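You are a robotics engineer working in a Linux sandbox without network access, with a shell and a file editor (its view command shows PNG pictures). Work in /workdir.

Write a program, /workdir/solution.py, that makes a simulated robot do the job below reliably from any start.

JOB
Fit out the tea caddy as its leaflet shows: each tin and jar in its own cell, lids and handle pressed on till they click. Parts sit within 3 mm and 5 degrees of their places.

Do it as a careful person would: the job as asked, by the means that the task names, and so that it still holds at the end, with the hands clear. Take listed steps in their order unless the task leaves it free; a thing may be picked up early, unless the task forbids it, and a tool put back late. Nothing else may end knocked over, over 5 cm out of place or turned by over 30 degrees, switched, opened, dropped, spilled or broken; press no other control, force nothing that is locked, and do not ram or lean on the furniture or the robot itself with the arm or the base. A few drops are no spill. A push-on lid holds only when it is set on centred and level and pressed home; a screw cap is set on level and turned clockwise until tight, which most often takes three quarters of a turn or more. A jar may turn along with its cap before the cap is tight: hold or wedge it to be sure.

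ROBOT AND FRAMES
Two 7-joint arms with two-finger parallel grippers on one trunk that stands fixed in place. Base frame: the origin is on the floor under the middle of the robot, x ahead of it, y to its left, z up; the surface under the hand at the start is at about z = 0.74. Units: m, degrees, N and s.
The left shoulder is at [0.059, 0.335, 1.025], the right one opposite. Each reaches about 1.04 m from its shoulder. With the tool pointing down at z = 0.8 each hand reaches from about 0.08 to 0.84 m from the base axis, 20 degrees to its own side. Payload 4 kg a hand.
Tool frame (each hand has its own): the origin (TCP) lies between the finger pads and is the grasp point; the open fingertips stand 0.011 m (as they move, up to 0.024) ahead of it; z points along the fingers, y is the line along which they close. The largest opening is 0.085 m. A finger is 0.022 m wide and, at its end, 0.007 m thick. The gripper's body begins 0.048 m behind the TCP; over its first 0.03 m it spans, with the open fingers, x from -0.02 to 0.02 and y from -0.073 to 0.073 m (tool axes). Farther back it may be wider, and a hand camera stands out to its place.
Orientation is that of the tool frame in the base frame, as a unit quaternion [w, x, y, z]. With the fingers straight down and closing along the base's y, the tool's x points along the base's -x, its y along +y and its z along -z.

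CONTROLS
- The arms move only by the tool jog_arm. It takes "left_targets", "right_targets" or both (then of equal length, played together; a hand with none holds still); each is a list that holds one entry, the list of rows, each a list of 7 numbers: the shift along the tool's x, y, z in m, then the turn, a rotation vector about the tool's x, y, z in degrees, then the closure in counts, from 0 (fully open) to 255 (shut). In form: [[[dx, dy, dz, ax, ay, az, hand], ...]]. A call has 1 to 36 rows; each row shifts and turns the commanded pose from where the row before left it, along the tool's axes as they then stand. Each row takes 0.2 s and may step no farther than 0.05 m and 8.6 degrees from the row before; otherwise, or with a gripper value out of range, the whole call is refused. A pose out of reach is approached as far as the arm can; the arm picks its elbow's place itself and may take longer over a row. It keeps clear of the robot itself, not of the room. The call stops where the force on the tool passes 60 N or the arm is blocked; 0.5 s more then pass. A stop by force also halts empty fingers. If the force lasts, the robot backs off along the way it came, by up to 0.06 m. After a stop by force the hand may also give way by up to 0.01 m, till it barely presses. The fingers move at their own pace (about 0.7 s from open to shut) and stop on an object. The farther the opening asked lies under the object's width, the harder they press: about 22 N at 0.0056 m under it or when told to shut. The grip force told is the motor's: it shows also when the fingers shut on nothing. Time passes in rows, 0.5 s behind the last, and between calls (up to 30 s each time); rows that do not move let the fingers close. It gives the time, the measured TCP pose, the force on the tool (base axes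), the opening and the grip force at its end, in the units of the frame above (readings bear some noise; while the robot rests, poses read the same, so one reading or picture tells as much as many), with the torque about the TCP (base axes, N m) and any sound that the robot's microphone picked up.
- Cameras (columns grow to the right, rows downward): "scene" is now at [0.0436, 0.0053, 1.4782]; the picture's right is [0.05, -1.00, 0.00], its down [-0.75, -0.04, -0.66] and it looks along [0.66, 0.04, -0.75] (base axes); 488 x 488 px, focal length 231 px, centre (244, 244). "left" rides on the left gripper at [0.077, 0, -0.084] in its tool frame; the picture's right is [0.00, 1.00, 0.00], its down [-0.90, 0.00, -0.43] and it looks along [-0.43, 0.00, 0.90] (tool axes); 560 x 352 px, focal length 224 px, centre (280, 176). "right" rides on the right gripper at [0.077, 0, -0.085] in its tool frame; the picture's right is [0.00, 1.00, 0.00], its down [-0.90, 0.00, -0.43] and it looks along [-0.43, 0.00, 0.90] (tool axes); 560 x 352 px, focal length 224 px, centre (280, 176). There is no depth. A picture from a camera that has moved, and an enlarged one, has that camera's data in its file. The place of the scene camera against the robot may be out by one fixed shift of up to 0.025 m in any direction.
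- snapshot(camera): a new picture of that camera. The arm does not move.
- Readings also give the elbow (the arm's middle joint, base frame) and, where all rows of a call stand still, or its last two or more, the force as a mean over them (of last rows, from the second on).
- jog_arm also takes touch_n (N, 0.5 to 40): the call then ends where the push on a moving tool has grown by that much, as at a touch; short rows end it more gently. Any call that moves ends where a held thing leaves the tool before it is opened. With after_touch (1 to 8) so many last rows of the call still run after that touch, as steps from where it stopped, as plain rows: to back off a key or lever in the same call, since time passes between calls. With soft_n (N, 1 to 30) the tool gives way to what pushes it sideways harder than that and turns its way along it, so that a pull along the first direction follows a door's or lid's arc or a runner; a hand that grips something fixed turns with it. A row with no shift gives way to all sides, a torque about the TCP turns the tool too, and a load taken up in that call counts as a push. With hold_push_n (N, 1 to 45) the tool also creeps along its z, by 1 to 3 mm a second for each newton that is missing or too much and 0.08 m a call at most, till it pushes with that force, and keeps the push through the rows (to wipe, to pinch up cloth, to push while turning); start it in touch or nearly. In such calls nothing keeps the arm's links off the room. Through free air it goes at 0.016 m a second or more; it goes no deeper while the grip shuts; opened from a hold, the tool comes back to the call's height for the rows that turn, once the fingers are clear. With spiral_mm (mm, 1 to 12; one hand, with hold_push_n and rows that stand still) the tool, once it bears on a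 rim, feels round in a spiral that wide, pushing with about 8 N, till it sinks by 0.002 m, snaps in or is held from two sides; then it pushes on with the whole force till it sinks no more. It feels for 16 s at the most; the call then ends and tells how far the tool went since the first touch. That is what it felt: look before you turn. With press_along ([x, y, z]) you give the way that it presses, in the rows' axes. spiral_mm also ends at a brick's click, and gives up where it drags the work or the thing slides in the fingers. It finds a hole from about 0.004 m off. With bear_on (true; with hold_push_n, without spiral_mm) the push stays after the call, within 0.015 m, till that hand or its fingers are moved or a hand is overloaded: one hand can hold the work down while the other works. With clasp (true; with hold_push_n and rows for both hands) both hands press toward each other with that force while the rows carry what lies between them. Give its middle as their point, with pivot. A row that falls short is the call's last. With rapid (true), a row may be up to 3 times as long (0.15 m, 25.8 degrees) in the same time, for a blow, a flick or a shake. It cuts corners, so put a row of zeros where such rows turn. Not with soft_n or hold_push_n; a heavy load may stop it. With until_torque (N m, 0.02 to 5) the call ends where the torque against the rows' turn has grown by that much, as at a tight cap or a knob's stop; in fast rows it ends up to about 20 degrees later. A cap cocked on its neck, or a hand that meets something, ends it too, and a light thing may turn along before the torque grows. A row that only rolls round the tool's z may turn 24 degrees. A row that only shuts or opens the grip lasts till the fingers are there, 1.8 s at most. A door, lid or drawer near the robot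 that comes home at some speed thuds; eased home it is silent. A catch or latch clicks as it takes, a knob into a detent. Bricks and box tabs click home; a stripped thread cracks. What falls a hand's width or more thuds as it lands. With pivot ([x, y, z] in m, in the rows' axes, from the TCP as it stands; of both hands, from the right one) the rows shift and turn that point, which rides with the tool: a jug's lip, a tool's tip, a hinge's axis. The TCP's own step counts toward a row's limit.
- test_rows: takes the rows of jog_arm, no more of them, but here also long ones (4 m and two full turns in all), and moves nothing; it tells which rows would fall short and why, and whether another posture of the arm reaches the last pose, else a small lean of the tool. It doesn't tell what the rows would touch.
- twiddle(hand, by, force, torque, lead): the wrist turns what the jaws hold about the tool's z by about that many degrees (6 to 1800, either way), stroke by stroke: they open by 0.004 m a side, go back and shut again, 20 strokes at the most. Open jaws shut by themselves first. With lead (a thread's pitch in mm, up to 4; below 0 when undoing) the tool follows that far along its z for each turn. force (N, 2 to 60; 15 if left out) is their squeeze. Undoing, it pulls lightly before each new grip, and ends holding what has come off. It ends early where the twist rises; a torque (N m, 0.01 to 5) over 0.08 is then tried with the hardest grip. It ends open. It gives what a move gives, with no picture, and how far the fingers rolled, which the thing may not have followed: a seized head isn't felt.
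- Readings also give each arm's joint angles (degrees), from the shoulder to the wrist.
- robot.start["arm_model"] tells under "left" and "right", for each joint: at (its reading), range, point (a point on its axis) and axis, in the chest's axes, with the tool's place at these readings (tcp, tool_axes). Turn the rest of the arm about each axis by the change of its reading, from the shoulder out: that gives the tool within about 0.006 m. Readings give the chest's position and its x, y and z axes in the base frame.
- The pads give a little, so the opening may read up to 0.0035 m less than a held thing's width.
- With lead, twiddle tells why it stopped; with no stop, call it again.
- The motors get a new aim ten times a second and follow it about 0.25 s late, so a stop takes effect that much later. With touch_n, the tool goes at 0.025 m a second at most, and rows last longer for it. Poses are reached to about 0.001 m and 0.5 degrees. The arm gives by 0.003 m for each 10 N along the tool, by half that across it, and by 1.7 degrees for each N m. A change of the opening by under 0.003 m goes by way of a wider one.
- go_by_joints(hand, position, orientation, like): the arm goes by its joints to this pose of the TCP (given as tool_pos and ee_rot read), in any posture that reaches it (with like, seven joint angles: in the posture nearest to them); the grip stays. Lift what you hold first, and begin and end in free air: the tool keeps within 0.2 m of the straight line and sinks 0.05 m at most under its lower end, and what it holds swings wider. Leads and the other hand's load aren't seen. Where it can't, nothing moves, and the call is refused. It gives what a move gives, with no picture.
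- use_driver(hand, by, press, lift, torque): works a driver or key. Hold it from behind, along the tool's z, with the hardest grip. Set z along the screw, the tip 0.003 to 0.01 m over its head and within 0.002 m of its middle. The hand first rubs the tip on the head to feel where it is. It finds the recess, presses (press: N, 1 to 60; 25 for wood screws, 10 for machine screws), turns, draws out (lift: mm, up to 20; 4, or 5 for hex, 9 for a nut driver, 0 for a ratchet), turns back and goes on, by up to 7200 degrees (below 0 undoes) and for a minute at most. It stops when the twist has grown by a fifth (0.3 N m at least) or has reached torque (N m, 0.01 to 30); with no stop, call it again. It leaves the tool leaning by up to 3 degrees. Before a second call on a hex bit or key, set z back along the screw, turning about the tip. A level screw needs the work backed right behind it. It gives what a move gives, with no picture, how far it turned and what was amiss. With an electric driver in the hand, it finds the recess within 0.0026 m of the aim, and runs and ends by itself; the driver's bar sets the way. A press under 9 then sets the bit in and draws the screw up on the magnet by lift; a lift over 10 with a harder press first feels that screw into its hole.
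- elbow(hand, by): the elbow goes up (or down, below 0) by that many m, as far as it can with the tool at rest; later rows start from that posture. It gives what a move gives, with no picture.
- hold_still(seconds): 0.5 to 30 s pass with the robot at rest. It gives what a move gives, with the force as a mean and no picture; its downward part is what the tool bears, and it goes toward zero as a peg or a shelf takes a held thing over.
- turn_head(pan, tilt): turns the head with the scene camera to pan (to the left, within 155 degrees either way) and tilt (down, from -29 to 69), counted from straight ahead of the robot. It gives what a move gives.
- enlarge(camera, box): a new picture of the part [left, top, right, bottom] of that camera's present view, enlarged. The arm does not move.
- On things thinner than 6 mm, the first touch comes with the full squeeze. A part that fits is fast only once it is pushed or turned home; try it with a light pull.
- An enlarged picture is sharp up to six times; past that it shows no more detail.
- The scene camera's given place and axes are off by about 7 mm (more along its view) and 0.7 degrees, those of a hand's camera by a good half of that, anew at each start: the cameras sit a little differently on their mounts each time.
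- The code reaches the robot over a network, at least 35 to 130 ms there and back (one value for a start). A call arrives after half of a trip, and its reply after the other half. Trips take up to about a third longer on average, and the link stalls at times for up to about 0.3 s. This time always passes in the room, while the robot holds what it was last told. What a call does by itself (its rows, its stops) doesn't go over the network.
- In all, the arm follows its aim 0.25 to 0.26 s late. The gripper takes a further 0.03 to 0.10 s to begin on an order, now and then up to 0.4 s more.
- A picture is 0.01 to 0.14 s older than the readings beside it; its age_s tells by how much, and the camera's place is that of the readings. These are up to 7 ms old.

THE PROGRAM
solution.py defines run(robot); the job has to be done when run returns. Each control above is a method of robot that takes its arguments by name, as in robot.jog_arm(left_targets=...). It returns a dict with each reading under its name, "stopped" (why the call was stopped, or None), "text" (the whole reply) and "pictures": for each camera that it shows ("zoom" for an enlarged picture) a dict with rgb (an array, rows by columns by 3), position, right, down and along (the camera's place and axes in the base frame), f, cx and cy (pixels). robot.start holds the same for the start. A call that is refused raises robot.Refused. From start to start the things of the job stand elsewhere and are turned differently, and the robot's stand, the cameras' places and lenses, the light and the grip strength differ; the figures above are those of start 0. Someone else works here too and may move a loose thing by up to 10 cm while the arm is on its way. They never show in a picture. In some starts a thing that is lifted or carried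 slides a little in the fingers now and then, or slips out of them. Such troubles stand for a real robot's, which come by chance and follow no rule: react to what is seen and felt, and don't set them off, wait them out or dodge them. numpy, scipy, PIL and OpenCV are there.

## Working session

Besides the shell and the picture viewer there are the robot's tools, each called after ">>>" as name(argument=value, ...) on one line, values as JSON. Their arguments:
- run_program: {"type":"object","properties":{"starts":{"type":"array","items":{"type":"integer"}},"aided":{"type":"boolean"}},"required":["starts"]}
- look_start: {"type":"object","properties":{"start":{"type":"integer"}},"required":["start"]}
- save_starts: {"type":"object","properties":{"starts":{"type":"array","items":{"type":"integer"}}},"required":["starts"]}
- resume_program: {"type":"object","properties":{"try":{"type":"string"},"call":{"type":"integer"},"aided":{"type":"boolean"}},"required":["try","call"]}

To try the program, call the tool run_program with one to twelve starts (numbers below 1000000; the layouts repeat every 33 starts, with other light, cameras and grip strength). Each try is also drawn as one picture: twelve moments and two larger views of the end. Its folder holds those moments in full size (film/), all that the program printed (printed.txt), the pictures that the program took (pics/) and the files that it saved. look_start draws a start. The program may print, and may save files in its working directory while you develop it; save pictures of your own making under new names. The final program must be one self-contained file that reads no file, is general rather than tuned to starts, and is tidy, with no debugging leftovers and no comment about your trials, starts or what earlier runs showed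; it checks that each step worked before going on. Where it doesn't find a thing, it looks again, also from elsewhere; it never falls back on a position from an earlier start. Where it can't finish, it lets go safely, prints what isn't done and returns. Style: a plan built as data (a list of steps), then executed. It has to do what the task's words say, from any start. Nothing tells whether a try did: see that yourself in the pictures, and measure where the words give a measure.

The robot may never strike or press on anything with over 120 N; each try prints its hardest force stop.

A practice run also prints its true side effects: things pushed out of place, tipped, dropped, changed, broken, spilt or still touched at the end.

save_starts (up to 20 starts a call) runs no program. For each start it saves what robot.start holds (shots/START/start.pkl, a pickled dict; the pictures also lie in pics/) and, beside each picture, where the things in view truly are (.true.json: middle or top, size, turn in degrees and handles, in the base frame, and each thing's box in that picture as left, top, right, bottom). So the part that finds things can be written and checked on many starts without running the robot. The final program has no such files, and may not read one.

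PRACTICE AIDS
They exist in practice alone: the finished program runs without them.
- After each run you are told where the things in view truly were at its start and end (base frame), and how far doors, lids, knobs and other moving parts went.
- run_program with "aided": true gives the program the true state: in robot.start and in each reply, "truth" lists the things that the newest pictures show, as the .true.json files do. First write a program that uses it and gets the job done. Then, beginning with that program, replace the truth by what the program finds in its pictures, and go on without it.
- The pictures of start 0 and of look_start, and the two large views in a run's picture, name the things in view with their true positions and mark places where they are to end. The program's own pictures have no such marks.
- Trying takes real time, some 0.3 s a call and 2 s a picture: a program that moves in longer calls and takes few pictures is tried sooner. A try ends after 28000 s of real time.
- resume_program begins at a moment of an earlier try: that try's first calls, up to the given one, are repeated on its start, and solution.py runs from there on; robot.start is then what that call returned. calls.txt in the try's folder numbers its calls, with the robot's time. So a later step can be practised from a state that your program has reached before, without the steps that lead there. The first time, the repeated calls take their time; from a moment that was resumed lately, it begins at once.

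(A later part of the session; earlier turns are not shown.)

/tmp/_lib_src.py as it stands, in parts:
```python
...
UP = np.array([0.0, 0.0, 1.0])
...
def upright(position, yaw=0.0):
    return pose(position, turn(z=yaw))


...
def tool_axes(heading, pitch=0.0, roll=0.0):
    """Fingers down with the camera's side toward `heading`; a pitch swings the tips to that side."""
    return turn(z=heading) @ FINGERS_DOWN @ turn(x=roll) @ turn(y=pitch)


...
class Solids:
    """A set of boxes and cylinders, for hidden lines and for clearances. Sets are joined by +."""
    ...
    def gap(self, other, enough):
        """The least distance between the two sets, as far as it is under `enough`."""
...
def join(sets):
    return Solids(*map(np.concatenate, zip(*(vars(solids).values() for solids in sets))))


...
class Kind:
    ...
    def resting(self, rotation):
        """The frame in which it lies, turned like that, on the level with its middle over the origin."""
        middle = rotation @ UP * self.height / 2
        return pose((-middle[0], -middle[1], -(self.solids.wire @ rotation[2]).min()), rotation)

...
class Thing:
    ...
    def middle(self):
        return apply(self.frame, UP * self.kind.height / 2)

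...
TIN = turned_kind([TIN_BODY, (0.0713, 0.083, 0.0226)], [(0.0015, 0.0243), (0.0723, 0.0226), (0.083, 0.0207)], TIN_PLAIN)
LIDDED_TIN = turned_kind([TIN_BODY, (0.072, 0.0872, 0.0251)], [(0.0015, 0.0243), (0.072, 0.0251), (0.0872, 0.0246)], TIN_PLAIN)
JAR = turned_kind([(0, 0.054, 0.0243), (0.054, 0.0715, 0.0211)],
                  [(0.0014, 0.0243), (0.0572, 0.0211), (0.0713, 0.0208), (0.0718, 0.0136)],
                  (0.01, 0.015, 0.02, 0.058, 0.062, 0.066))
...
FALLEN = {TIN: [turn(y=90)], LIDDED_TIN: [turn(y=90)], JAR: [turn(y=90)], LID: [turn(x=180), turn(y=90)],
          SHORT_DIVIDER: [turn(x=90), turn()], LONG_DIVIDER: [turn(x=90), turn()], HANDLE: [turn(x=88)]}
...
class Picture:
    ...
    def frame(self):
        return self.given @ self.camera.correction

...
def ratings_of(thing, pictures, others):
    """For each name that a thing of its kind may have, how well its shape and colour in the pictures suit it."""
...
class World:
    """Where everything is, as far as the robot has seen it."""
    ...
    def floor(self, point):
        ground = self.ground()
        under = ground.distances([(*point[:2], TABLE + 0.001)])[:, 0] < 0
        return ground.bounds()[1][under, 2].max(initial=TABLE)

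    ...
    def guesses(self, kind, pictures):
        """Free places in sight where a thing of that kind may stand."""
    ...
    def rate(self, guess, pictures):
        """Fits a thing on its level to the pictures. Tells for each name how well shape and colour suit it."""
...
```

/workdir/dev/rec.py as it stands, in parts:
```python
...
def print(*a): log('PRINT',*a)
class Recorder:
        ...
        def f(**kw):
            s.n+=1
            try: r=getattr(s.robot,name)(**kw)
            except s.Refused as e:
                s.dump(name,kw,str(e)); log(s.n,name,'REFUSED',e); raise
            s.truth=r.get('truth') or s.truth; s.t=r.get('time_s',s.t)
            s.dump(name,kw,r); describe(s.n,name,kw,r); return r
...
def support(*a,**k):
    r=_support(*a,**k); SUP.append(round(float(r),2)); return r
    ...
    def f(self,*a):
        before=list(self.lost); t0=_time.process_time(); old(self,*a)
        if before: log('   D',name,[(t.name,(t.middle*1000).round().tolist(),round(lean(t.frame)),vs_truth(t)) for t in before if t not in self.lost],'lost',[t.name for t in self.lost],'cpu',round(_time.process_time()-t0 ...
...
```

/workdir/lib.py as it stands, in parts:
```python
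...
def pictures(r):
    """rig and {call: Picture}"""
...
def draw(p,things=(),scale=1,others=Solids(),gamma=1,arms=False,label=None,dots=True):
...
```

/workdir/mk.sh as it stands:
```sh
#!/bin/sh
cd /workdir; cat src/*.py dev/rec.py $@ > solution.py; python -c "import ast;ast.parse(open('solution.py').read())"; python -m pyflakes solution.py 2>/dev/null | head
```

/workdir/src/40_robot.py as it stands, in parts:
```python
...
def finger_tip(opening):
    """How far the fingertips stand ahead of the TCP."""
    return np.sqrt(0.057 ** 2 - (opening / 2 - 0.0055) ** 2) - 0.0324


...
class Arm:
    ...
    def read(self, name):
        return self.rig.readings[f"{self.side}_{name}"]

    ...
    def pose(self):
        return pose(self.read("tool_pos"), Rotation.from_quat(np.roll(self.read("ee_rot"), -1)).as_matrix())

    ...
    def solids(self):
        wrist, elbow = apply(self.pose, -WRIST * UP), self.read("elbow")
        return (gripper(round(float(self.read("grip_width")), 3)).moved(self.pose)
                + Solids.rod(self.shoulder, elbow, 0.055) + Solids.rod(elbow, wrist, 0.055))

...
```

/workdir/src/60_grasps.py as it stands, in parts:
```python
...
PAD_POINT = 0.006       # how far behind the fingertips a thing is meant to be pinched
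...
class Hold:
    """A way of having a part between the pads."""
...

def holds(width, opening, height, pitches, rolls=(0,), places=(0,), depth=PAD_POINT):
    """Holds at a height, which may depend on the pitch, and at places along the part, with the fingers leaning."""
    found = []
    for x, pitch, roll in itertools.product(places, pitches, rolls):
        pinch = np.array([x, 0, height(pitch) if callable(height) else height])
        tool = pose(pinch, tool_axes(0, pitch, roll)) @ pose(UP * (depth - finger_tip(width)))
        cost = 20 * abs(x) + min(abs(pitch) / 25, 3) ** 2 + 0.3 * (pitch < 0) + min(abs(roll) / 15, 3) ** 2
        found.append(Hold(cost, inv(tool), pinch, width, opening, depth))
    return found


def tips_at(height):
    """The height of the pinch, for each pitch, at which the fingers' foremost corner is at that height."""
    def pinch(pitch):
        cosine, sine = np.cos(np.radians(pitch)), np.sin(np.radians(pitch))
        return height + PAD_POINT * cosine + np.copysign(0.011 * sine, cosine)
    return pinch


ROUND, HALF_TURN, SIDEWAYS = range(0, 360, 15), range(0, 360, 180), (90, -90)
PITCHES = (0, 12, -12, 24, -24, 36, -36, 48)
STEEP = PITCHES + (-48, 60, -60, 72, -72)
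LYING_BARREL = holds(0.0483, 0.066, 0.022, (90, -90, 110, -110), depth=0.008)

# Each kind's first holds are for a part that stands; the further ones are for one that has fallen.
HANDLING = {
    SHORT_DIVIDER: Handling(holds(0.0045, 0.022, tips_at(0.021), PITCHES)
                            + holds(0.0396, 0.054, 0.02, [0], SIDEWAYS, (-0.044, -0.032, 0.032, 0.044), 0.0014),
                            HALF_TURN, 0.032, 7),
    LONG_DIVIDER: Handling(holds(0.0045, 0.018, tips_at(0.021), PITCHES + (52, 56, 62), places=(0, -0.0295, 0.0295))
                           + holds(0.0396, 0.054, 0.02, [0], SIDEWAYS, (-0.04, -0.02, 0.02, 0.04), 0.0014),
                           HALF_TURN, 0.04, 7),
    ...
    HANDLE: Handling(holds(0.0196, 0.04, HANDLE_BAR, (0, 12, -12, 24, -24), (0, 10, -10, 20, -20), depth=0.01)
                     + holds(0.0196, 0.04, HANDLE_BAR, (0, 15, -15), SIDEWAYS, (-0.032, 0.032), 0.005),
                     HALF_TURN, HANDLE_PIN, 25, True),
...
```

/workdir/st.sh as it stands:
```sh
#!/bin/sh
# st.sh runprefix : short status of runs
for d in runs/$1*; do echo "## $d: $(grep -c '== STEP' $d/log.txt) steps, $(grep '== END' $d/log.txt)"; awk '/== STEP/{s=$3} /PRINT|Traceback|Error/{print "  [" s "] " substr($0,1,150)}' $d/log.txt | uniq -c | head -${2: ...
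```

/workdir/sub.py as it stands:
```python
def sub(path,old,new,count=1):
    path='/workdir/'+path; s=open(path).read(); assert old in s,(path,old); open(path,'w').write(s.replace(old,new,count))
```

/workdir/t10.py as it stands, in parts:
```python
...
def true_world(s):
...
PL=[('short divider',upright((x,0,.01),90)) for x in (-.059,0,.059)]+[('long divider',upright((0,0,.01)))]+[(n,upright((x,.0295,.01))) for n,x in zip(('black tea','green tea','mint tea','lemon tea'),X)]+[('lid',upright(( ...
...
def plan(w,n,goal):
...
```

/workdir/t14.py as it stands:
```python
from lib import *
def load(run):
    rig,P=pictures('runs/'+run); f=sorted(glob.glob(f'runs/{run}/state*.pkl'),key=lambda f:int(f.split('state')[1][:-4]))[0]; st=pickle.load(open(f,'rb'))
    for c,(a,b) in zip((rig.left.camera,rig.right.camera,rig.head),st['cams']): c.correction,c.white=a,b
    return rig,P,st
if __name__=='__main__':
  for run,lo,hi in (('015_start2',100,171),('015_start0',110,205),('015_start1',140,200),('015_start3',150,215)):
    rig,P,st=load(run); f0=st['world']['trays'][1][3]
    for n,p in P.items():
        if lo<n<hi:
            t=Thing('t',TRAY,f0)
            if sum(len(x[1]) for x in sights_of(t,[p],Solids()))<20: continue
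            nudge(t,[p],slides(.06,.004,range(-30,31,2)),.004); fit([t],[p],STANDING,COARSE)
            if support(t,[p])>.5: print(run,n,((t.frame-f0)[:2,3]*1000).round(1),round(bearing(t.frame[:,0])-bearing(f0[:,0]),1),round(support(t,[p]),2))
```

```bash
cd /workdir && cat > t18.py <<'E'
from t10 import *
rng=np.random.default_rng(int(sys.argv[1])); N=int(sys.argv[2])
cases=[(0,0),(3,0),(4,0),(12,0),(8,0),(8,1),(16,0)]
if len(sys.argv)>3: cases=eval(sys.argv[3])
for k,st in cases:
  outs=[]; t0=time.time()
  for _ in range(N):
    s=int(rng.integers(33)); w=true_world(s)
    for n,p in PL[:k]:
        c=[t for t in w.loose if t.name==n]
        if c: w.loose.remove(c[0])
        if n=='lid': next(t for t in w.seated if t.kind is TIN).kind=LIDDED_TIN
        elif c: c[0].frame=w.caddy.frame@p; w.seated.append(c[0])
    n,p=PL[k]; c=[t for t in w.loose if t.name==n]
    if not c: continue
    t=c[0]
    for o in c[1:]: o.name='other'
    home=t.middle; w.loose.remove(t)
    for _ in range(500):
        xy=home[:2]+rng.normal(0,.07,2); f=upright((*xy,w.floor(xy)),rng.uniform(0,360))@t.kind.resting(FALLEN[t.kind][st]); t.frame=f
        if t.solids.gap(w.solids(),.01)>.002 and xy[0]<.9: break
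    else: continue
    w.loose.append(t); _,o=plan(w,n,w.caddy.frame@p); outs.append(o.replace(n[:3]+' ','') if 'FAIL' not in o else f'FAIL(s{s} {t.middle[:2].round(2)} gap {t.solids.gap(w.solids(t),.05)*1000:.0f})')
  print(n,st,round(time.time()-t0),' '.join(outs),flush=True)
E
(timeout 550 python t18.py 1 6 "[(0,0),(3,0),(4,0)]" > /tmp/a.txt 2>&1 & timeout 550 python t18.py 2 6 "[(12,0),(8,0),(8,1),(16,0)]" > /tmp/b.txt 2>&1; wait); cat /tmp/a.txt /tmp/b.txt
```

```text
short divider 0 1 [L0r-90x44/13 pass R24] [L0r-90x44/13 pass R12] FAIL(s19 [0.65 0.18] gap 4) [L0r-90x-44/14 pass R12] [L0r90x32/15 pass R24] [R0r90x-44/13 pass L0]
long divider 0 5 FAIL(s14 [0.78 0.59] gap 11) FAIL(s31 [0.85 0.49] gap 44) FAIL(s9 [0.84 0.46] gap 7) FAIL(s7 [0.85 0.5 ] gap 32) FAIL(s25 [0.81 0.43] gap 3) FAIL(s2 [0.81 0.5 ] gap 13)
black tea 0 2 [R90/10 pass L0] [R110/11 pass L0] FAIL(s28 [ 0.88 -0.16] gap 9) R60/8 R36 R-48/10
coffee 0 3 L72/18 R48/13 FAIL(s30 [ 0.71 -0.36] gap 7) [R48/10 relay [0.57 0.02]] [L90/10 pass R12] R48/7
lid 0 4 [R135/11 pass L0] [R-135/12 pass L0] [R135/11 pass L0] [R135/11 pass L0] FAIL(s20 [ 0.57 -0.05] gap 3) [R135/11 pass L0]
lid 1 3 L60/10 L-36/15 R36 FAIL(s20 [ 0.62 -0.19] gap 8) [R120/11 pass L0] R48/8
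handle 0 3 FAIL(s19 [0.85 0.41] gap 15) FAIL(s26 [0.85 0.55] gap 10) FAIL(s3 [0.83 0.47] gap 18) FAIL(s14 [0.81 0.5 ] gap 12)
```

```bash
cd /workdir && python - <<'E'
from sub import sub
s=open('src/60_grasps.py').read()
a=s.index('def holds('); b=s.index('ROUND, HALF_TURN')
s=s[:a]+'''def holds(width, opening, height, pitches, rolls=(0,), places=(0,), depth=PAD_POINT):
    """Holds at a height and at places along the part, with the fingers leaning. Height and depth may go by the pitch."""
    found = []
    for x, pitch, roll in itertools.product(places, pitches, rolls):
        z, past = (value(pitch) if callable(value) else value for value in (height, depth))
        tool = pose((x, 0, z), tool_axes(0, pitch, roll)) @ pose(UP * (past - finger_tip(width)))
        cost = 20 * abs(x) + min(abs(pitch) / 25, 3) ** 2 + 0.3 * (pitch < 0) + min(abs(roll) / 15, 3) ** 2
        found.append(Hold(cost, inv(tool), np.array([x, 0, z]), width, opening, past))
    return found


def tips_at(height):
    """The height of the pinch, for each pitch, at which the fingers' foremost corner is at that height."""
    def pinch(pitch):
        cosine, sine = np.cos(np.radians(pitch)), np.sin(np.radians(pitch))
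        return height + PAD_POINT * cosine + np.copysign(0.011 * sine, cosine)
    return pinch


def tips_under(drop):
    """The depth, for each pitch, at which the fingers' lowest corner is that far under the middle of a lying part."""
    return lambda pitch: (drop - 0.011 * abs(np.sin(np.radians(pitch)))) / np.cos(np.radians(pitch))


'''+s[b:]
s=s.replace('''holds(0.0396, 0.054, 0.02, [0], SIDEWAYS, (-0.044, -0.032, 0.032, 0.044), 0.0014),''','''holds(0.0396, 0.054, 0.02, LEANS, SIDEWAYS, (-0.044, -0.032, 0.032, 0.044), tips_under(0.0014)),''')
s=s.replace('''holds(0.0396, 0.054, 0.02, [0], SIDEWAYS, (-0.04, -0.02, 0.02, 0.04), 0.0014),''','''holds(0.0396, 0.054, 0.02, LEANS, SIDEWAYS, (-0.08, -0.04, -0.02, 0.02, 0.04, 0.08), tips_under(0.0014)),''')
s=s.replace('''(0, 15, -15), SIDEWAYS, (-0.032, 0.032), 0.005),''','''LEANS, SIDEWAYS, (-0.032, 0.032), tips_under(0.007)),''')
s=s.replace('''PITCHES = (0, 12''','''LEANS = (0, 15, -15, 30, -30)
PITCHES = (0, 12''')
open('src/60_grasps.py','w').write(s)
E
./mk.sh; python t10.py 0
```

```text
0 L0 L0 L0 [lon L56/16 relay [0.62 0.41]] R0 L0 R0 R36 R12 L0 R0 L0 R12 R0 R24 L0r-10 12
```

>>> run_program(starts=[0,3,5,6,8,10], aided=true)

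```text
start 0: the program ran to its end; ended at 876 s after 694 calls; force stops 0; side effects: none; picture: runs/017_start0/film.png
truly, at the start (base frame, m): tea caddy middle [0.468, 0.113, 0.761], turned -170.0 degrees; short divider middle [0.605, 0.47, 0.766], turned 0.0 degrees; short divider middle [0.605, 0.41, 0.766], turned 0.0 degrees; short divider middle [0.605, 0.35, 0.766], turned 0.0 degrees; long divider middle [0.699, 0.41, 0.766], turned -90.0 degrees; black tea tin middle [0.644, -0.305, 0.787], turned -26.0 degrees; green tea tin middle [0.425, -0.081, 0.782], turned -51.0 degrees; mint tea tin middle [0.691, -0.447, 0.782], turned 108.0 degrees; lemon tea tin middle [0.919, -0.171, 0.782], turned 112.0 degrees; coffee jar middle [0.546, -0.156, 0.781], turned 118.0 degrees; cocoa jar middle [0.789, -0.376, 0.776], turned 76.0 degrees; sugar jar middle [0.65, -0.173, 0.781], turned 21.0 degrees; honey jar middle [0.839, -0.284, 0.776], turned -118.0 degrees; tin lid middle [0.446, -0.188, 0.748], turned -102.0 degrees; tin lid middle [0.682, -0.004, 0.748], turned 134.0 degrees; tin lid middle [0.56, -0.256, 0.753], turned 90.0 degrees
truly, at the end (base frame, m): tea caddy middle [0.468, 0.113, 0.761], turned -170.0 degrees; short divider middle [0.41, 0.103, 0.77], turned -80.0 degrees; short divider middle [0.469, 0.113, 0.77], turned -80.0 degrees; short divider middle [0.527, 0.123, 0.77], turned -81.0 degrees; long divider middle [0.469, 0.114, 0.77], turned 10.0 degrees; black tea tin middle [0.559, 0.099, 0.792], turned 14.0 degrees; green tea tin middle [0.501, 0.089, 0.792], turned -13.0 degrees; mint tea tin middle [0.445, 0.079, 0.792], turned 148.0 degrees; lemon tea tin middle [0.385, 0.068, 0.792], turned 91.0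 degrees; coffee jar middle [0.55, 0.156, 0.786], turned 97.0 degrees; cocoa jar middle [0.492, 0.147, 0.786], turned 42.0 degrees; sugar jar middle [0.434, 0.137, 0.786], turned -28.0 degrees; honey jar middle [0.375, 0.128, 0.786], turned -168.0 degrees; tin lid middle [0.501, 0.089, 0.83], turned -33.0 degrees; tin lid middle [0.559, 0.099, 0.83], turned 113.0 degrees; tin lid middle [0.445, 0.079, 0.83], turned 114.0 degrees

start 3: the program ran to its end; ended at 802 s after 637 calls; force stops 0; side effects: none; picture: runs/017_start3/film.png
truly, at the start (base frame, m): tea caddy middle [0.471, 0.142, 0.761], turned 175.0 degrees; short divider middle [0.605, 0.47, 0.766], turned 0.0 degrees; short divider middle [0.605, 0.41, 0.766], turned 0.0 degrees; short divider middle [0.605, 0.35, 0.766], turned 0.0 degrees; long divider middle [0.699, 0.41, 0.766], turned -90.0 degrees; black tea tin middle [0.844, -0.188, 0.782], turned 125.0 degrees; green tea tin middle [0.677, 0.08, 0.782], turned 39.0 degrees; mint tea tin middle [0.72, -0.328, 0.787], turned -90.0 degrees; lemon tea tin middle [0.72, -0.184, 0.787], turned -90.0 degrees; coffee jar middle [0.65, -0.266, 0.781], turned -107.0 degrees; cocoa jar middle [0.89, -0.279, 0.776], turned -24.0 degrees; sugar jar middle [0.369, -0.214, 0.776], turned -111.0 degrees; honey jar middle [0.809, -0.306, 0.776], turned -107.0 degrees; tin lid middle [0.565, -0.01, 0.748], turned -43.0 degrees; tin lid middle [0.663, -0.442, 0.748], turned -172.0 degrees; tin lid middle [0.412, -0.088, 0.748], turned 136.0 degrees
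truly, at the end (base frame, m): tea caddy middle [0.471, 0.142, 0.761], turned 175.0 degrees; short divider middle [0.412, 0.148, 0.77], turned -95.0 degrees; short divider middle [0.471, 0.142, 0.77], turned -96.0 degrees; short divider middle [0.53, 0.136, 0.77], turned -95.0 degrees; long divider middle [0.471, 0.142, 0.77], turned -5.0 degrees; black tea tin middle [0.555, 0.105, 0.792], turned -165.0 degrees; green tea tin middle [0.496, 0.11, 0.792], turned 49.0 degrees; mint tea tin middle [0.438, 0.115, 0.792], turned -82.0 degrees; lemon tea tin middle [0.379, 0.121, 0.792], turned -77.0 degrees; coffee jar middle [0.65, -0.266, 0.781], turned -107.0 degrees; cocoa jar middle [0.89, -0.279, 0.776], turned -24.0 degrees; sugar jar middle [0.369, -0.214, 0.776], turned -111.0 degrees; honey jar middle [0.809, -0.306, 0.776], turned -107.0 degrees; tin lid middle [0.555, 0.105, 0.83], turned -3.0 degrees; tin lid middle [0.379, 0.121, 0.83], turned -167.0 degrees; tin lid middle [0.496, 0.11, 0.83], turned 176.0 degrees

start 5: the program ran to its end; ended at 843 s after 677 calls; force stops 0; side effects: none; picture: runs/017_start5/film.png
truly, at the start (base frame, m): tea caddy middle [0.58, 0.095, 0.761], turned -90.0 degrees; short divider middle [0.605, 0.47, 0.766], turned 0.0 degrees; short divider middle [0.605, 0.41, 0.766], turned 0.0 degrees; short divider middle [0.605, 0.35, 0.766], turned 0.0 degrees; long divider middle [0.699, 0.41, 0.766], turned -90.0 degrees; black tea tin middle [0.659, -0.43, 0.782], turned -5.0 degrees; green tea tin middle [0.715, 0.153, 0.782], turned 14.0 degrees; mint tea tin middle [0.493, -0.4, 0.782], turned 177.0 degrees; lemon tea tin middle [0.85, -0.321, 0.782], turned 42.0 degrees; coffee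 jar middle [0.714, -0.003, 0.776], turned -87.0 degrees; cocoa jar middle [0.414, -0.079, 0.776], turned 116.0 degrees; sugar jar middle [0.703, -0.166, 0.781], turned -163.0 degrees; honey jar middle [0.716, 0.075, 0.776], turned 6.0 degrees; tin lid middle [0.566, -0.106, 0.753], turned 107.0 degrees; tin lid middle [0.459, 0.21, 0.748], turned -110.0 degrees; tin lid middle [0.716, -0.256, 0.753], turned -18.0 degrees
truly, at the end (base frame, m): tea caddy middle [0.58, 0.095, 0.761], turned -90.0 degrees; short divider middle [0.579, 0.036, 0.77], turned 0.0 degrees; short divider middle [0.579, 0.095, 0.77], turned 0.0 degrees; short divider middle [0.579, 0.154, 0.77], turned 0.0 degrees; long divider middle [0.579, 0.095, 0.77], turned -90.0 degrees; black tea tin middle [0.608, 0.184, 0.792], turned 26.0 degrees; green tea tin middle [0.608, 0.125, 0.792], turned -31.0 degrees; mint tea tin middle [0.608, 0.067, 0.792], turned -95.0 degrees; lemon tea tin middle [0.608, 0.007, 0.792], turned 105.0 degrees; coffee jar middle [0.55, 0.184, 0.786], turned -87.0 degrees; cocoa jar middle [0.551, 0.125, 0.786], turned 130.0 degrees; sugar jar middle [0.551, 0.067, 0.786], turned -133.0 degrees; honey jar middle [0.551, 0.007, 0.786], turned -23.0 degrees; tin lid middle [0.608, 0.125, 0.83], turned 167.0 degrees; tin lid middle [0.608, 0.184, 0.83], turned -141.0 degrees; tin lid middle [0.608, 0.007, 0.83], turned -3.0 degrees

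start 6: the program ran to its end; ended at 794 s after 658 calls; force stops 0; side effects: none; picture: runs/017_start6/film.png
truly, at the start (base frame, m): tea caddy middle [0.58, 0.095, 0.761], turned -90.0 degrees; short divider middle [0.605, 0.47, 0.766], turned 0.0 degrees; short divider middle [0.605, 0.41, 0.766], turned 0.0 degrees; short divider middle [0.605, 0.35, 0.766], turned 0.0 degrees; long divider middle [0.699, 0.41, 0.766], turned -90.0 degrees; black tea tin middle [0.692, -0.444, 0.782], turned 14.0 degrees; green tea tin middle [0.72, -0.112, 0.787], turned -90.0 degrees; mint tea tin middle [0.418, -0.222, 0.782], turned -17.0 degrees; lemon tea tin middle [0.456, 0.044, 0.782], turned 82.0 degrees; coffee jar middle [0.58, -0.32, 0.781], turned 36.0 degrees; cocoa jar middle [0.599, -0.119, 0.781], turned -179.0 degrees; sugar jar middle [0.718, -0.02, 0.776], turned -171.0 degrees; honey jar middle [0.703, 0.076, 0.776], turned 153.0 degrees; tin lid middle [0.861, -0.194, 0.748], turned -34.0 degrees; tin lid middle [0.607, -0.433, 0.748], turned -34.0 degrees; tin lid middle [0.355, -0.348, 0.748], turned 130.0 degrees
truly, at the end (base frame, m): tea caddy middle [0.58, 0.095, 0.761], turned -90.0 degrees; short divider middle [0.58, 0.036, 0.77], turned 0.0 degrees; short divider middle [0.58, 0.094, 0.77], turned 0.0 degrees; short divider middle [0.58, 0.153, 0.77], turned 0.0 degrees; long divider middle [0.58, 0.095, 0.77], turned -90.0 degrees; black tea tin middle [0.609, 0.184, 0.792], turned 79.0 degrees; green tea tin middle [0.609, 0.124, 0.792], turned -44.0 degrees; mint tea tin middle [0.609, 0.066, 0.792], turned -17.0 degrees; lemon tea tin middle [0.61, 0.006, 0.792], turned 111.0 degrees; coffee jar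 middle [0.55, 0.184, 0.786], turned 21.0 degrees; cocoa jar middle [0.55, 0.124, 0.786], turned -163.0 degrees; sugar jar middle [0.551, 0.066, 0.786], turned -156.0 degrees; honey jar middle [0.55, 0.006, 0.786], turned 124.0 degrees; tin lid middle [0.609, 0.184, 0.83], turned -4.0 degrees; tin lid middle [0.61, 0.006, 0.83], turned 76.0 degrees; tin lid middle [0.609, 0.066, 0.83], turned 132.0 degrees

start 8: the program ran to its end; ended at 819 s after 649 calls; force stops 0; side effects: none; picture: runs/017_start8/film.png
truly, at the start (base frame, m): tea caddy middle [0.58, 0.145, 0.761], turned -90.0 degrees; short divider middle [0.611, 0.524, 0.766], turned 0.0 degrees; short divider middle [0.611, 0.464, 0.766], turned 0.0 degrees; short divider middle [0.611, 0.404, 0.766], turned 0.0 degrees; long divider middle [0.705, 0.464, 0.766], turned -90.0 degrees; black tea tin middle [0.836, -0.31, 0.782], turned -140.0 degrees; green tea tin middle [0.387, 0.016, 0.782], turned 83.0 degrees; mint tea tin middle [0.794, -0.178, 0.782], turned 88.0 degrees; lemon tea tin middle [0.728, -0.396, 0.782], turned 26.0 degrees; coffee jar middle [0.71, -0.128, 0.781], turned -95.0 degrees; cocoa jar middle [0.497, -0.333, 0.776], turned -152.0 degrees; sugar jar middle [0.717, 0.138, 0.776], turned 140.0 degrees; honey jar middle [0.711, 0.046, 0.776], turned -175.0 degrees; tin lid middle [0.351, -0.059, 0.748], turned 93.0 degrees; tin lid middle [0.694, -0.258, 0.753], turned 149.0 degrees; tin lid middle [0.608, -0.197, 0.753], turned 82.0 degrees
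truly, at the end (base frame, m): tea caddy middle [0.58, 0.145, 0.761], turned -90.0 degrees; short divider middle [0.58, 0.086, 0.77], turned 0.0 degrees; short divider middle [0.58, 0.145, 0.77], turned 0.0 degrees; short divider middle [0.58, 0.204, 0.77], turned 0.0 degrees; long divider middle [0.58, 0.145, 0.77], turned 90.0 degrees; black tea tin middle [0.609, 0.234, 0.792], turned -78.0 degrees; green tea tin middle [0.608, 0.175, 0.792], turned 53.0 degrees; mint tea tin middle [0.608, 0.114, 0.792], turned 138.0 degrees; lemon tea tin middle [0.609, 0.055, 0.792], turned 89.0 degrees; coffee jar middle [0.55, 0.234, 0.786], turned -84.0 degrees; cocoa jar middle [0.55, 0.175, 0.786], turned -47.0 degrees; sugar jar middle [0.721, 0.135, 0.776], turned 125.0 degrees; honey jar middle [0.711, 0.046, 0.776], turned -175.0 degrees; tin lid middle [0.609, 0.234, 0.83], turned 108.0 degrees; tin lid middle [0.608, 0.114, 0.83], turned -91.0 degrees; tin lid middle [0.608, 0.175, 0.83], turned 84.0 degrees

start 10: the program ran to its end; ended at 890 s after 694 calls; force stops 0; side effects: none; picture: runs/017_start10/film.png
truly, at the start (base frame, m): tea caddy middle [0.58, 0.095, 0.761], turned -90.0 degrees; short divider middle [0.605, 0.47, 0.766], turned 0.0 degrees; short divider middle [0.605, 0.41, 0.766], turned 0.0 degrees; short divider middle [0.605, 0.35, 0.766], turned 0.0 degrees; long divider middle [0.699, 0.41, 0.766], turned -90.0 degrees; black tea tin middle [0.645, -0.243, 0.787], turned 117.0 degrees; green tea tin middle [0.699, 0.2, 0.782], turned -164.0 degrees; mint tea tin middle [0.65, -0.149, 0.787], turned -105.0 degrees; lemon tea tin middle [0.826, -0.294, 0.782], turned -114.0 degrees; coffee jar middle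 [0.36, -0.182, 0.776], turned 34.0 degrees; cocoa jar middle [0.444, -0.113, 0.776], turned 155.0 degrees; sugar jar middle [0.71, 0.068, 0.776], turned 0.0 degrees; honey jar middle [0.739, -0.442, 0.776], turned -72.0 degrees; tin lid middle [0.447, 0.088, 0.748], turned 88.0 degrees; tin lid middle [0.46, -0.413, 0.748], turned 99.0 degrees; tin lid middle [0.869, -0.182, 0.748], turned 46.0 degrees
truly, at the end (base frame, m): tea caddy middle [0.58, 0.095, 0.761], turned -90.0 degrees; short divider middle [0.58, 0.036, 0.77], turned 0.0 degrees; short divider middle [0.58, 0.095, 0.77], turned 0.0 degrees; short divider middle [0.58, 0.154, 0.77], turned 0.0 degrees; long divider middle [0.58, 0.094, 0.77], turned -90.0 degrees; black tea tin middle [0.609, 0.184, 0.792], turned 131.0 degrees; green tea tin middle [0.609, 0.125, 0.792], turned 153.0 degrees; mint tea tin middle [0.61, 0.064, 0.792], turned -49.0 degrees; lemon tea tin middle [0.61, 0.006, 0.792], turned -54.0 degrees; coffee jar middle [0.551, 0.184, 0.786], turned 79.0 degrees; cocoa jar middle [0.55, 0.124, 0.786], turned 171.0 degrees; sugar jar middle [0.551, 0.065, 0.786], turned -31.0 degrees; honey jar middle [0.551, 0.006, 0.786], turned -12.0 degrees; tin lid middle [0.609, 0.184, 0.83], turned 72.0 degrees; tin lid middle [0.61, 0.006, 0.83], turned -156.0 degrees; tin lid middle [0.61, 0.064, 0.83], turned 90.0 degrees
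```

```bash
cd /workdir; ./st.sh 017 14; for r in 017_start3 017_start8; do echo "## $r"; grep -n -E "TROUBLE|EXAMIN|  D |>> |heard" runs/$r/log.txt | tail -22 | cut -c1-220; done
```

```text
## runs/017_start0: 19 steps, == END 694 876.1 cpu 111 real 1038
      1   [4] PRINT black tea: the black tea is not where it was
      1   [14] PRINT sugar: the sugar is not where it was
      1   [16] PRINT The caddy is fitted out.
## runs/017_start10: 17 steps, == END 694 889.9 cpu 93 real 1015
      1   [16] PRINT The caddy is fitted out.
## runs/017_start3: 22 steps, == END 637 802.3 cpu 125 real 958
      1   [7] PRINT lemon tea: the lemon tea does not go home
      1   [7] PRINT the lemon tea does not sit well and is set in again
      8   [12] PRINT coffee: the honey is not where it was
      1   [12] PRINT Not done: coffee, cocoa, sugar, honey, handle
## runs/017_start5: 18 steps, == END 677 843.2 cpu 87 real 964
      1   [10] PRINT the lemon tea does not sit well and is set in again
      1   [16] PRINT The caddy is fitted out.
## runs/017_start6: 18 steps, == END 658 794.4 cpu 85 real 940
      1   [11] PRINT the black tea does not sit well and is set in again
      1   [16] PRINT The caddy is fitted out.
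## runs/017_start8: 23 steps, == END 649 804.9 cpu 120 real 969
      1   [3] PRINT long divider: the long divider slipped out of the hand
      1   [14] PRINT sugar: the sugar slipped out of the hand
      7   [14] PRINT sugar: no grip on the sugar is free
      1   [14] PRINT Not done: sugar, honey, handle
## 017_start3
734:!! TROUBLE the honey is not where it was
749:   D detect [('honey', [808.0, -306.0, 776.0], 0, 'err [-1.2  0.5 -0.2] yaw 0.0 lean 0.0/0')] lost [] cpu 4
751:   >> pick right cost 1.3 pinch [ 0.   0.  65.7] tool z in part [0.21, -0.0, -0.98] at [ 645.8 -264.3  826.7] cpu 88
757:!! TROUBLE the honey is not where it was
772:   D detect [('honey', [808.0, -306.0, 776.0], 0, 'err [-1.3  0.5 -0.3] yaw 0.0 lean 0.0/0')] lost [] cpu 3
774:   >> pick right cost 1.3 pinch [ 0.   0.  65.7] tool z in part [0.21, -0.0, -0.98] at [ 645.8 -264.4  826.7] cpu 93
780:!! TROUBLE the honey is not where it was
796:   D detect [('honey', [808.0, -305.0, 776.0], 0, 'err [-1.3  0.5 -0.3] yaw 0.0 lean 0.0/0')] lost [] cpu 4
798:   >> pick right cost 1.3 pinch [ 0.   0.  65.7] tool z in part [0.21, -0.0, -0.98] at [ 645.9 -264.4  826.7] cpu 100
804:!! TROUBLE the honey is not where it was
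819:   D detect [('honey', [808.0, -306.0, 776.0], 0, 'err [-1.2  0.5 -0.2] yaw 0.0 lean 0.0/0')] lost [] cpu 4
821:   >> pick right cost 1.3 pinch [ 0.   0.  65.7] tool z in part [0.21, -0.0, -0.98] at [ 645.9 -264.4  826.7] cpu 106
828:!! TROUBLE the honey is not where it was
844:   D detect [('honey', [808.0, -305.0, 776.0], 0, 'err [-1.2  0.5 -0.2] yaw 0.0 lean 0.0/0')] lost [] cpu 4
846:   >> pick right cost 1.3 pinch [ 0.   0.  65.7] tool z in part [0.21, -0.0, -0.98] at [ 645.8 -264.3  826.7] cpu 112
852:!! TROUBLE the honey is not where it was
867:   D detect [('honey', [808.0, -306.0, 776.0], 0, 'err [-1.2  0.5 -0.2] yaw 0.0 lean 0.0/0')] lost [] cpu 4
869:   >> pick right cost 1.3 pinch [ 0.   0.  65.7] tool z in part [0.21, -0.0, -0.98] at [ 645.9 -264.4  826.7] cpu 118
875:!! TROUBLE the honey is not where it was
890:   D detect [('honey', [808.0, -305.0, 776.0], 0, 'err [-1.3  0.5 -0.3] yaw 0.0 lean 0.0/0')] lost [] cpu 4
892:   >> pick right cost 1.3 pinch [ 0.   0.  65.7] tool z in part [0.21, -0.0, -0.98] at [ 645.9 -264.4  826.7] cpu 124
898:!! TROUBLE the honey is not where it was
## 017_start8
572:   >> pick right cost 2.7 pinch [ 0.   0.  11.2] tool z in part [0.21, -0.0, -0.98] at [ 691.7 -255.7  770.9] cpu 79
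606:463 605.5 jog r 10 {'touch_n': 14} [0.6096, 0.1153, 0.8499] F [0.2, -0.9, 1.1] w 0.0495 ): the force on the tool changed by as muc {'heard': 'snap'}
619:   >> pick right cost 2.4 pinch [0. 0. 9.] tool z in part [0.0, -0.0, -1.0] at [ 612.5 -395.3  764.1] cpu 81
650:493 641.3 jog r 10 {'touch_n': 14} [0.6108, 0.0573, 0.8393] F [-1.0, -0.8, 12.9] w 0.0501  {'heard': 'snap'}
669:   >> pick right cost 1.3 pinch [ 0.   0.  65.7] tool z in part [0.21, -0.0, -0.98] at [ 707.8 -129.9  826.7] cpu 84
714:   >> pick right cost 3.0 pinch [ 0.   0.  65.7] tool z in part [0.21, -0.0, -0.98] at [ 496.3 -328.5  821.7] cpu 86
760:   >> pick left cost 2.0 pinch [ 0.   0.  63.5] tool z in part [0.0, -0.0, -1.0] at [717.6 139.  819.9] cpu 89
775:!! TROUBLE the sugar slipped out of the hand
793:   D detect [] lost ['sugar'] cpu 3
794:   D detect [] lost ['sugar'] cpu 2
795:   EXAMINE sugar [753.9  92.6 769.3] 90 err [ 32.9 -42.4  -6.7] yaw 0.0 lean 90.0/0
802:   EXAMINED False [0.26, 0.44, 0.27, 0.33] [753.9  92.6 769.3] 90 err [ 32.9 -42.4  -6.7] yaw 0.0 lean 90.0/0
803:   EXAMINE sugar [734.2 138.5 775.8] 0 err [13.2  3.5 -0.2] yaw 0.0 lean 0.0/0
810:   EXAMINED True [0.59, 0.61, 0.43, 0.87] [720.3 136.5 754.8] 179 err [ -0.7   1.5 -21.2] yaw 0.0 lean 178.8/0
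811:   D detect_fallen [('sugar', [720.0, 136.0, 755.0], 179, 'err [ -0.7   1.5 -21.2] yaw 0.0 lean 178.8/0')] lost [] cpu 11
813:!! TROUBLE no grip on the sugar is free
829:!! TROUBLE no grip on the sugar is free
843:!! TROUBLE no grip on the sugar is free
857:!! TROUBLE no grip on the sugar is free
871:!! TROUBLE no grip on the sugar is free
885:!! TROUBLE no grip on the sugar is free
899:!! TROUBLE no grip on the sugar is free
```

View /workdir/runs/017_start0/film.png

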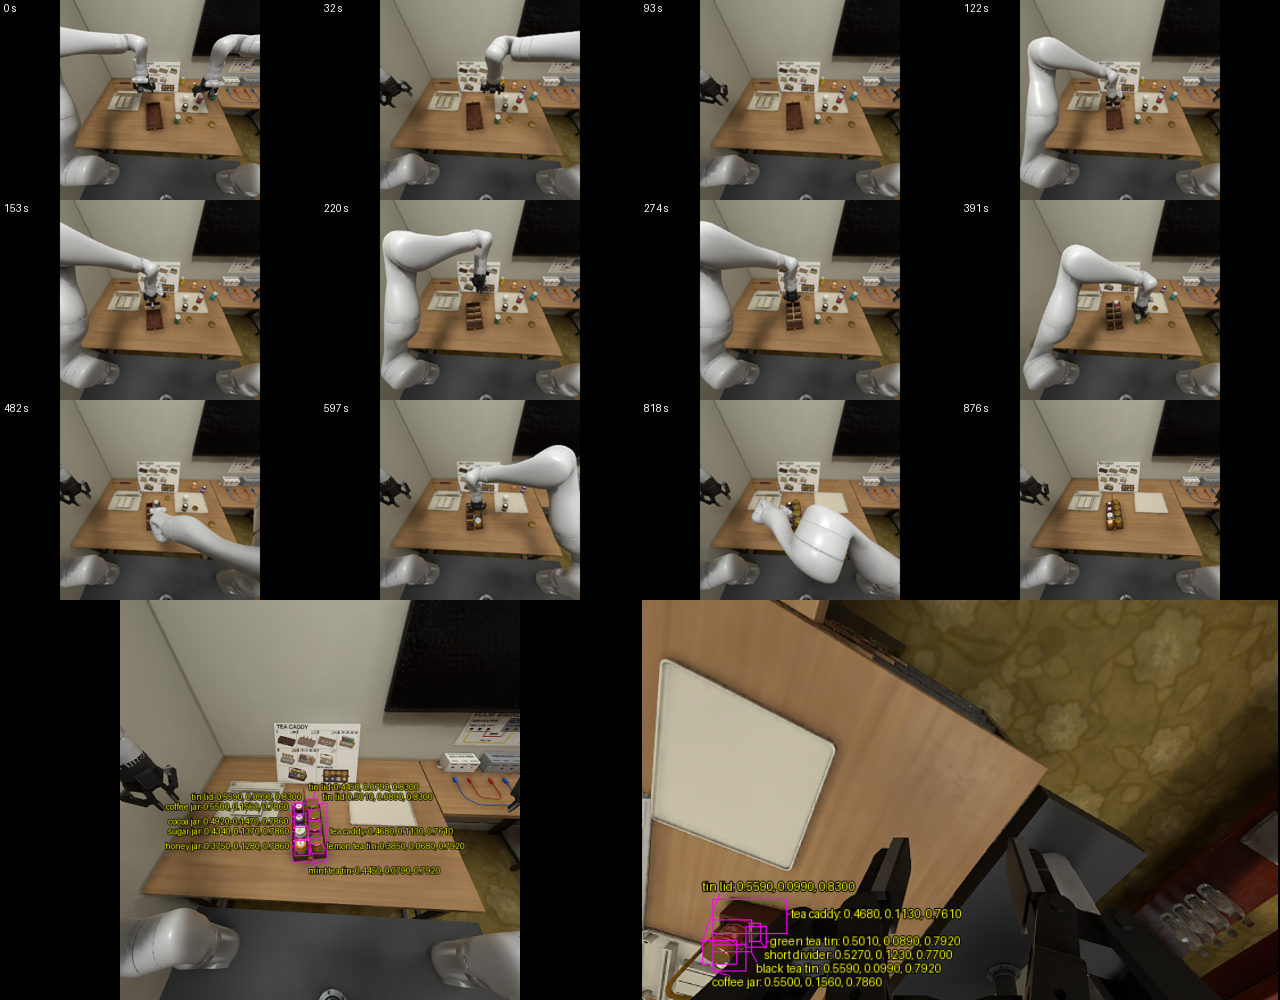

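```bash
cd /workdir && sed -n 751,757p runs/017_start3/log.txt | cut -c1-200; sed -n 760,811p runs/017_start8/log.txt | grep -v "   M " | cut -c1-170; cat > t19.py <<'E'
from t14 import *
def world_at(run,n):
    """world from the saved state at call n"""
    rig,P=pictures('runs/'+run); st=pickle.load(open(f'runs/{run}/state{n}.pkl','rb'))
    for c,(a,b) in zip((rig.left.camera,rig.right.camera,rig.head),st['cams']): c.correction,c.white=a,b
    def thaw(x):
        if isinstance(x,tuple) and x[0]=='T': return Thing(x[1],globals()[x[2]],x[3])
        if isinstance(x,tuple) and x[0]=='S': return Solids(**x[1])
        return [thaw(y) for y in x] if isinstance(x,list) else x
    w=World(rig)
    for k,v in st['world'].items(): setattr(w,k,thaw(v))
    w.was_held=[thaw(a[2]) for a in st['arms'] if a[2]]
    return w,P
def states(run): return sorted(int(f.split('state')[1][:-4]) for f in glob.glob(f'runs/{run}/state*.pkl'))
E
python - <<'E'
from t19 import *
print(states('017_start3'),states('017_start8'))
E
```

```text
   >> pick right cost 1.3 pinch [ 0.   0.  65.7] tool z in part [0.21, -0.0, -0.98] at [ 645.8 -264.3  826.7] cpu 88
557 705.8 jog r 1  [0.36, -0.4817, 1.0687] F [-0.4, -0.2, -0.1] w 0.0572  
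559 709.1 jog r 9  [0.623, -0.2587, 0.9359] F [-0.1, 0.9, 0.3] w 0.0572  
560 snapshot {'camera': 'right'} 
   M  coffee True [0.83, 0.8] d [-0.8 -0.7 -0. ] [0. 0. 0.] err [-1.7 -0.  -0.3] yaw 0.0 lean 0.0/0
   M  honey False [0.38, 0.4] d [0. 0. 0.] [-0. -0.  0.] err [-1.2  0.5 -0.2] yaw 0.0 lean 0.0/0
!! TROUBLE the honey is not where it was
   >> pick left cost 2.0 pinch [ 0.   0.  63.5] tool z in part [0.0, -0.0, -1.0] at [717.6 139.  819.9] cpu 89
568 732.6 jog r 14  [0.3569, -0.4807, 1.0701] F [0.3, 0.3, -0.1] w 0.0494  
569 734.2 jog l 1  [0.3591, 0.4777, 1.0698] F [-0.7, 0.4, -0.1] w 0.0576  
571 737.5 jog l 12  [0.7163, 0.1389, 0.9287] F [0.3, -1.0, 0.0] w 0.0576  
572 snapshot {'camera': 'left'} 
573 738.9 jog l 2  [0.7177, 0.1397, 0.8602] F [0.7, -0.6, 1.7] w 0.0573  
574 enlarge {'camera': 'left'} 
575 740.1 jog l 1  [0.7162, 0.1378, 0.8507] F [0.1, 1.0, 0.4] w 0.0573  
576 742.3 jog l 8 {'touch_n': 4} [0.716, 0.138, 0.8202] F [-0.4, 0.5, 0.5] w 0.0578  
577 743.1 jog l 1  [0.7162, 0.1382, 0.8199] F [-0.4, 0.0, -1.0] w 0.0578  
578 744.6 jog l 1  [0.7163, 0.1385, 0.82] F [0.2, -0.3, 0.0] w 0.0421  
579 746.8 jog l 4  [0.7165, 0.1375, 0.8496] F [0.3, 0.0, 0.1] w 0.0001 : the held thing left the tool; the comman 
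!! TROUBLE the sugar slipped out of the hand
PRINT sugar: the sugar slipped out of the hand
== RECOVER call 579
580 747.8 jog l 1  [0.7165, 0.1375, 0.8495] F [0.5, -0.3, -0.1] w 0.0079  
581 748.6 jog l 1  [0.7165, 0.1388, 0.8493] F [0.2, 1.0, -0.7] w 0.0079  
582 750.0 jog l 4  [0.7169, 0.1384, 0.8816] F [0.5, -0.5, 0.4] w 0.0079  
583 750.8 jog l 1  [0.7186, 0.1393, 0.9205] F [0.0, -0.4, -1.1] w 0.0079  
585 754.8 jog l 12  [0.3589, 0.4805, 1.0667] F [0.4, 0.6, 0.0] w 0.0079  
586 756.4 jog l 1  [0.3588, 0.4806, 1.0685] F [-0.7, 0.2, 0.2] w 0.0079  
587 enlarge {'camera': 'scene'} 
588 enlarge {'camera': 'scene'} 
589 enlarge {'camera': 'scene'} 
590 enlarge {'camera': 'scene'} 
591 enlarge {'camera': 'scene'} 
592 enlarge {'camera': 'scene'} 
   D detect [] lost ['sugar'] cpu 3
   D detect [] lost ['sugar'] cpu 2
   EXAMINE sugar [753.9  92.6 769.3] 90 err [ 32.9 -42.4  -6.7] yaw 0.0 lean 90.0/0
594 774.6 jog l 21  [0.666, 0.0639, 0.918] F [-0.4, -0.7, -0.2] w 0.0079  
595 enlarge {'camera': 'left'} 
597 778.4 jog l 14  [0.7089, 0.1089, 0.9278] F [-0.3, -0.3, 0.0] w 0.0079  
598 enlarge {'camera': 'left'} 
600 782.1 jog l 14  [0.7028, 0.1694, 0.919] F [0.4, -0.5, -0.1] w 0.0079  
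601 enlarge {'camera': 'left'} 
   EXAMINED False [0.26, 0.44, 0.27, 0.33] [753.9  92.6 769.3] 90 err [ 32.9 -42.4  -6.7] yaw 0.0 lean 90.0/0
   EXAMINE sugar [734.2 138.5 775.8] 0 err [13.2  3.5 -0.2] yaw 0.0 lean 0.0/0
603 789.7 jog l 21  [0.6765, 0.0944, 0.9265] F [-0.4, 0.2, -0.4] w 0.0079  
604 enlarge {'camera': 'left'} 
606 793.3 jog l 14  [0.6903, 0.1518, 0.9344] F [0.6, 0.2, 0.0] w 0.0079  
607 enlarge {'camera': 'left'} 
609 796.9 jog l 14  [0.7094, 0.2065, 0.9275] F [-0.2, 0.0, 1.0] w 0.0079  
610 enlarge {'camera': 'left'} 
   EXAMINED True [0.59, 0.61, 0.43, 0.87] [720.3 136.5 754.8] 179 err [ -0.7   1.5 -21.2] yaw 0.0 lean 178.8/0
   D detect_fallen [('sugar', [720.0, 136.0, 755.0], 179, 'err [ -0.7   1.5 -21.2] yaw 0.0 lean 178.8/0')] lost [] cpu 11
[41, 77, 112, 147, 207, 239, 272, 305, 357, 367, 394, 414, 450, 481, 513, 544, 548, 556, 560, 568, 572, 581, 585, 593, 598, 607, 611, 619, 623, 631] [40, 76, 115, 154, 170, 183, 240, 275, 310, 344, 373, 407, 435, 468, 503, 535, 566, 579, 610, 619, 625, 631, 637, 643, 649]
```

```bash
cd /workdir && python - <<'E'
from t19 import *
w,P=world_at('017_start3',556); a=draw(P[560],w.loose,1.5)
w,P=world_at('017_start8',579); t=replace(w.was_held[0],frame=upright((.721,.135,.74)))
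ims=[draw(P[n],[t],1,w.solids()) for n in (591,604,607,610)]
ims=[cv2.resize(i,(int(i.shape[1]*352/i.shape[0]),352)) for i in ims]
print([i.shape for i in ims],a.shape)
W=1400; out=np.zeros((528+352+352,W,3),np.uint8); out[:528,:840]=a
c=draw(P[591],[],1); out[:488,850:850+488]=c
out[528:880,:ims[0].shape[1]]=ims[0]; out[528:880,400:960]=ims[1]; out[880:,:560]=ims[2]; out[880:,570:1130]=ims[3]
cv2.imwrite('v/a.png',out)
scene=[P[n] for n in range(587,593)]
print(ratings_of(t,scene,w.solids()), [round(support(t,[p],w.solids()),2) for p in scene])
for g in itertools.islice(w.guesses(JAR,scene),36):
    r=w.rate(g,scene)
    if norm(g.middle-t.middle)<.03: print(g.middle,r)
E
```

```text
[(352, 352, 3), (352, 560, 3), (352, 560, 3), (352, 560, 3)] (528, 840, 3)
{'coffee': np.float64(0.3387936916061446), 'cocoa': np.float64(0.406135886308621), 'sugar': np.float64(0.6617151543942817), 'honey': np.float64(0.0770235823376546)} [np.float64(0.0), np.float64(0.65), np.float64(0.0), np.float64(0.0), np.float64(0.59), np.float64(0.0)]
[0.6953 0.13   0.7758] {'coffee': np.float64(0.19292474908768215), 'cocoa': np.float64(0.1884868871392838), 'sugar': np.float64(0.4351658598090819), 'honey': np.float64(-0.07396617614081613)}
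[0.7093 0.1334 0.7757] {'coffee': np.float64(0.1713019263560276), 'cocoa': np.float64(0.2577863286436628), 'sugar': np.float64(0.49787284802946197), 'honey': np.float64(-0.0800037376224686)}
[0.7342 0.1385 0.7758] {'coffee': np.float64(0.25237491320355393), 'cocoa': np.float64(0.3508336379584815), 'sugar': np.float64(0.5749662420418913), 'honey': np.float64(0.006700646467434623)}
```

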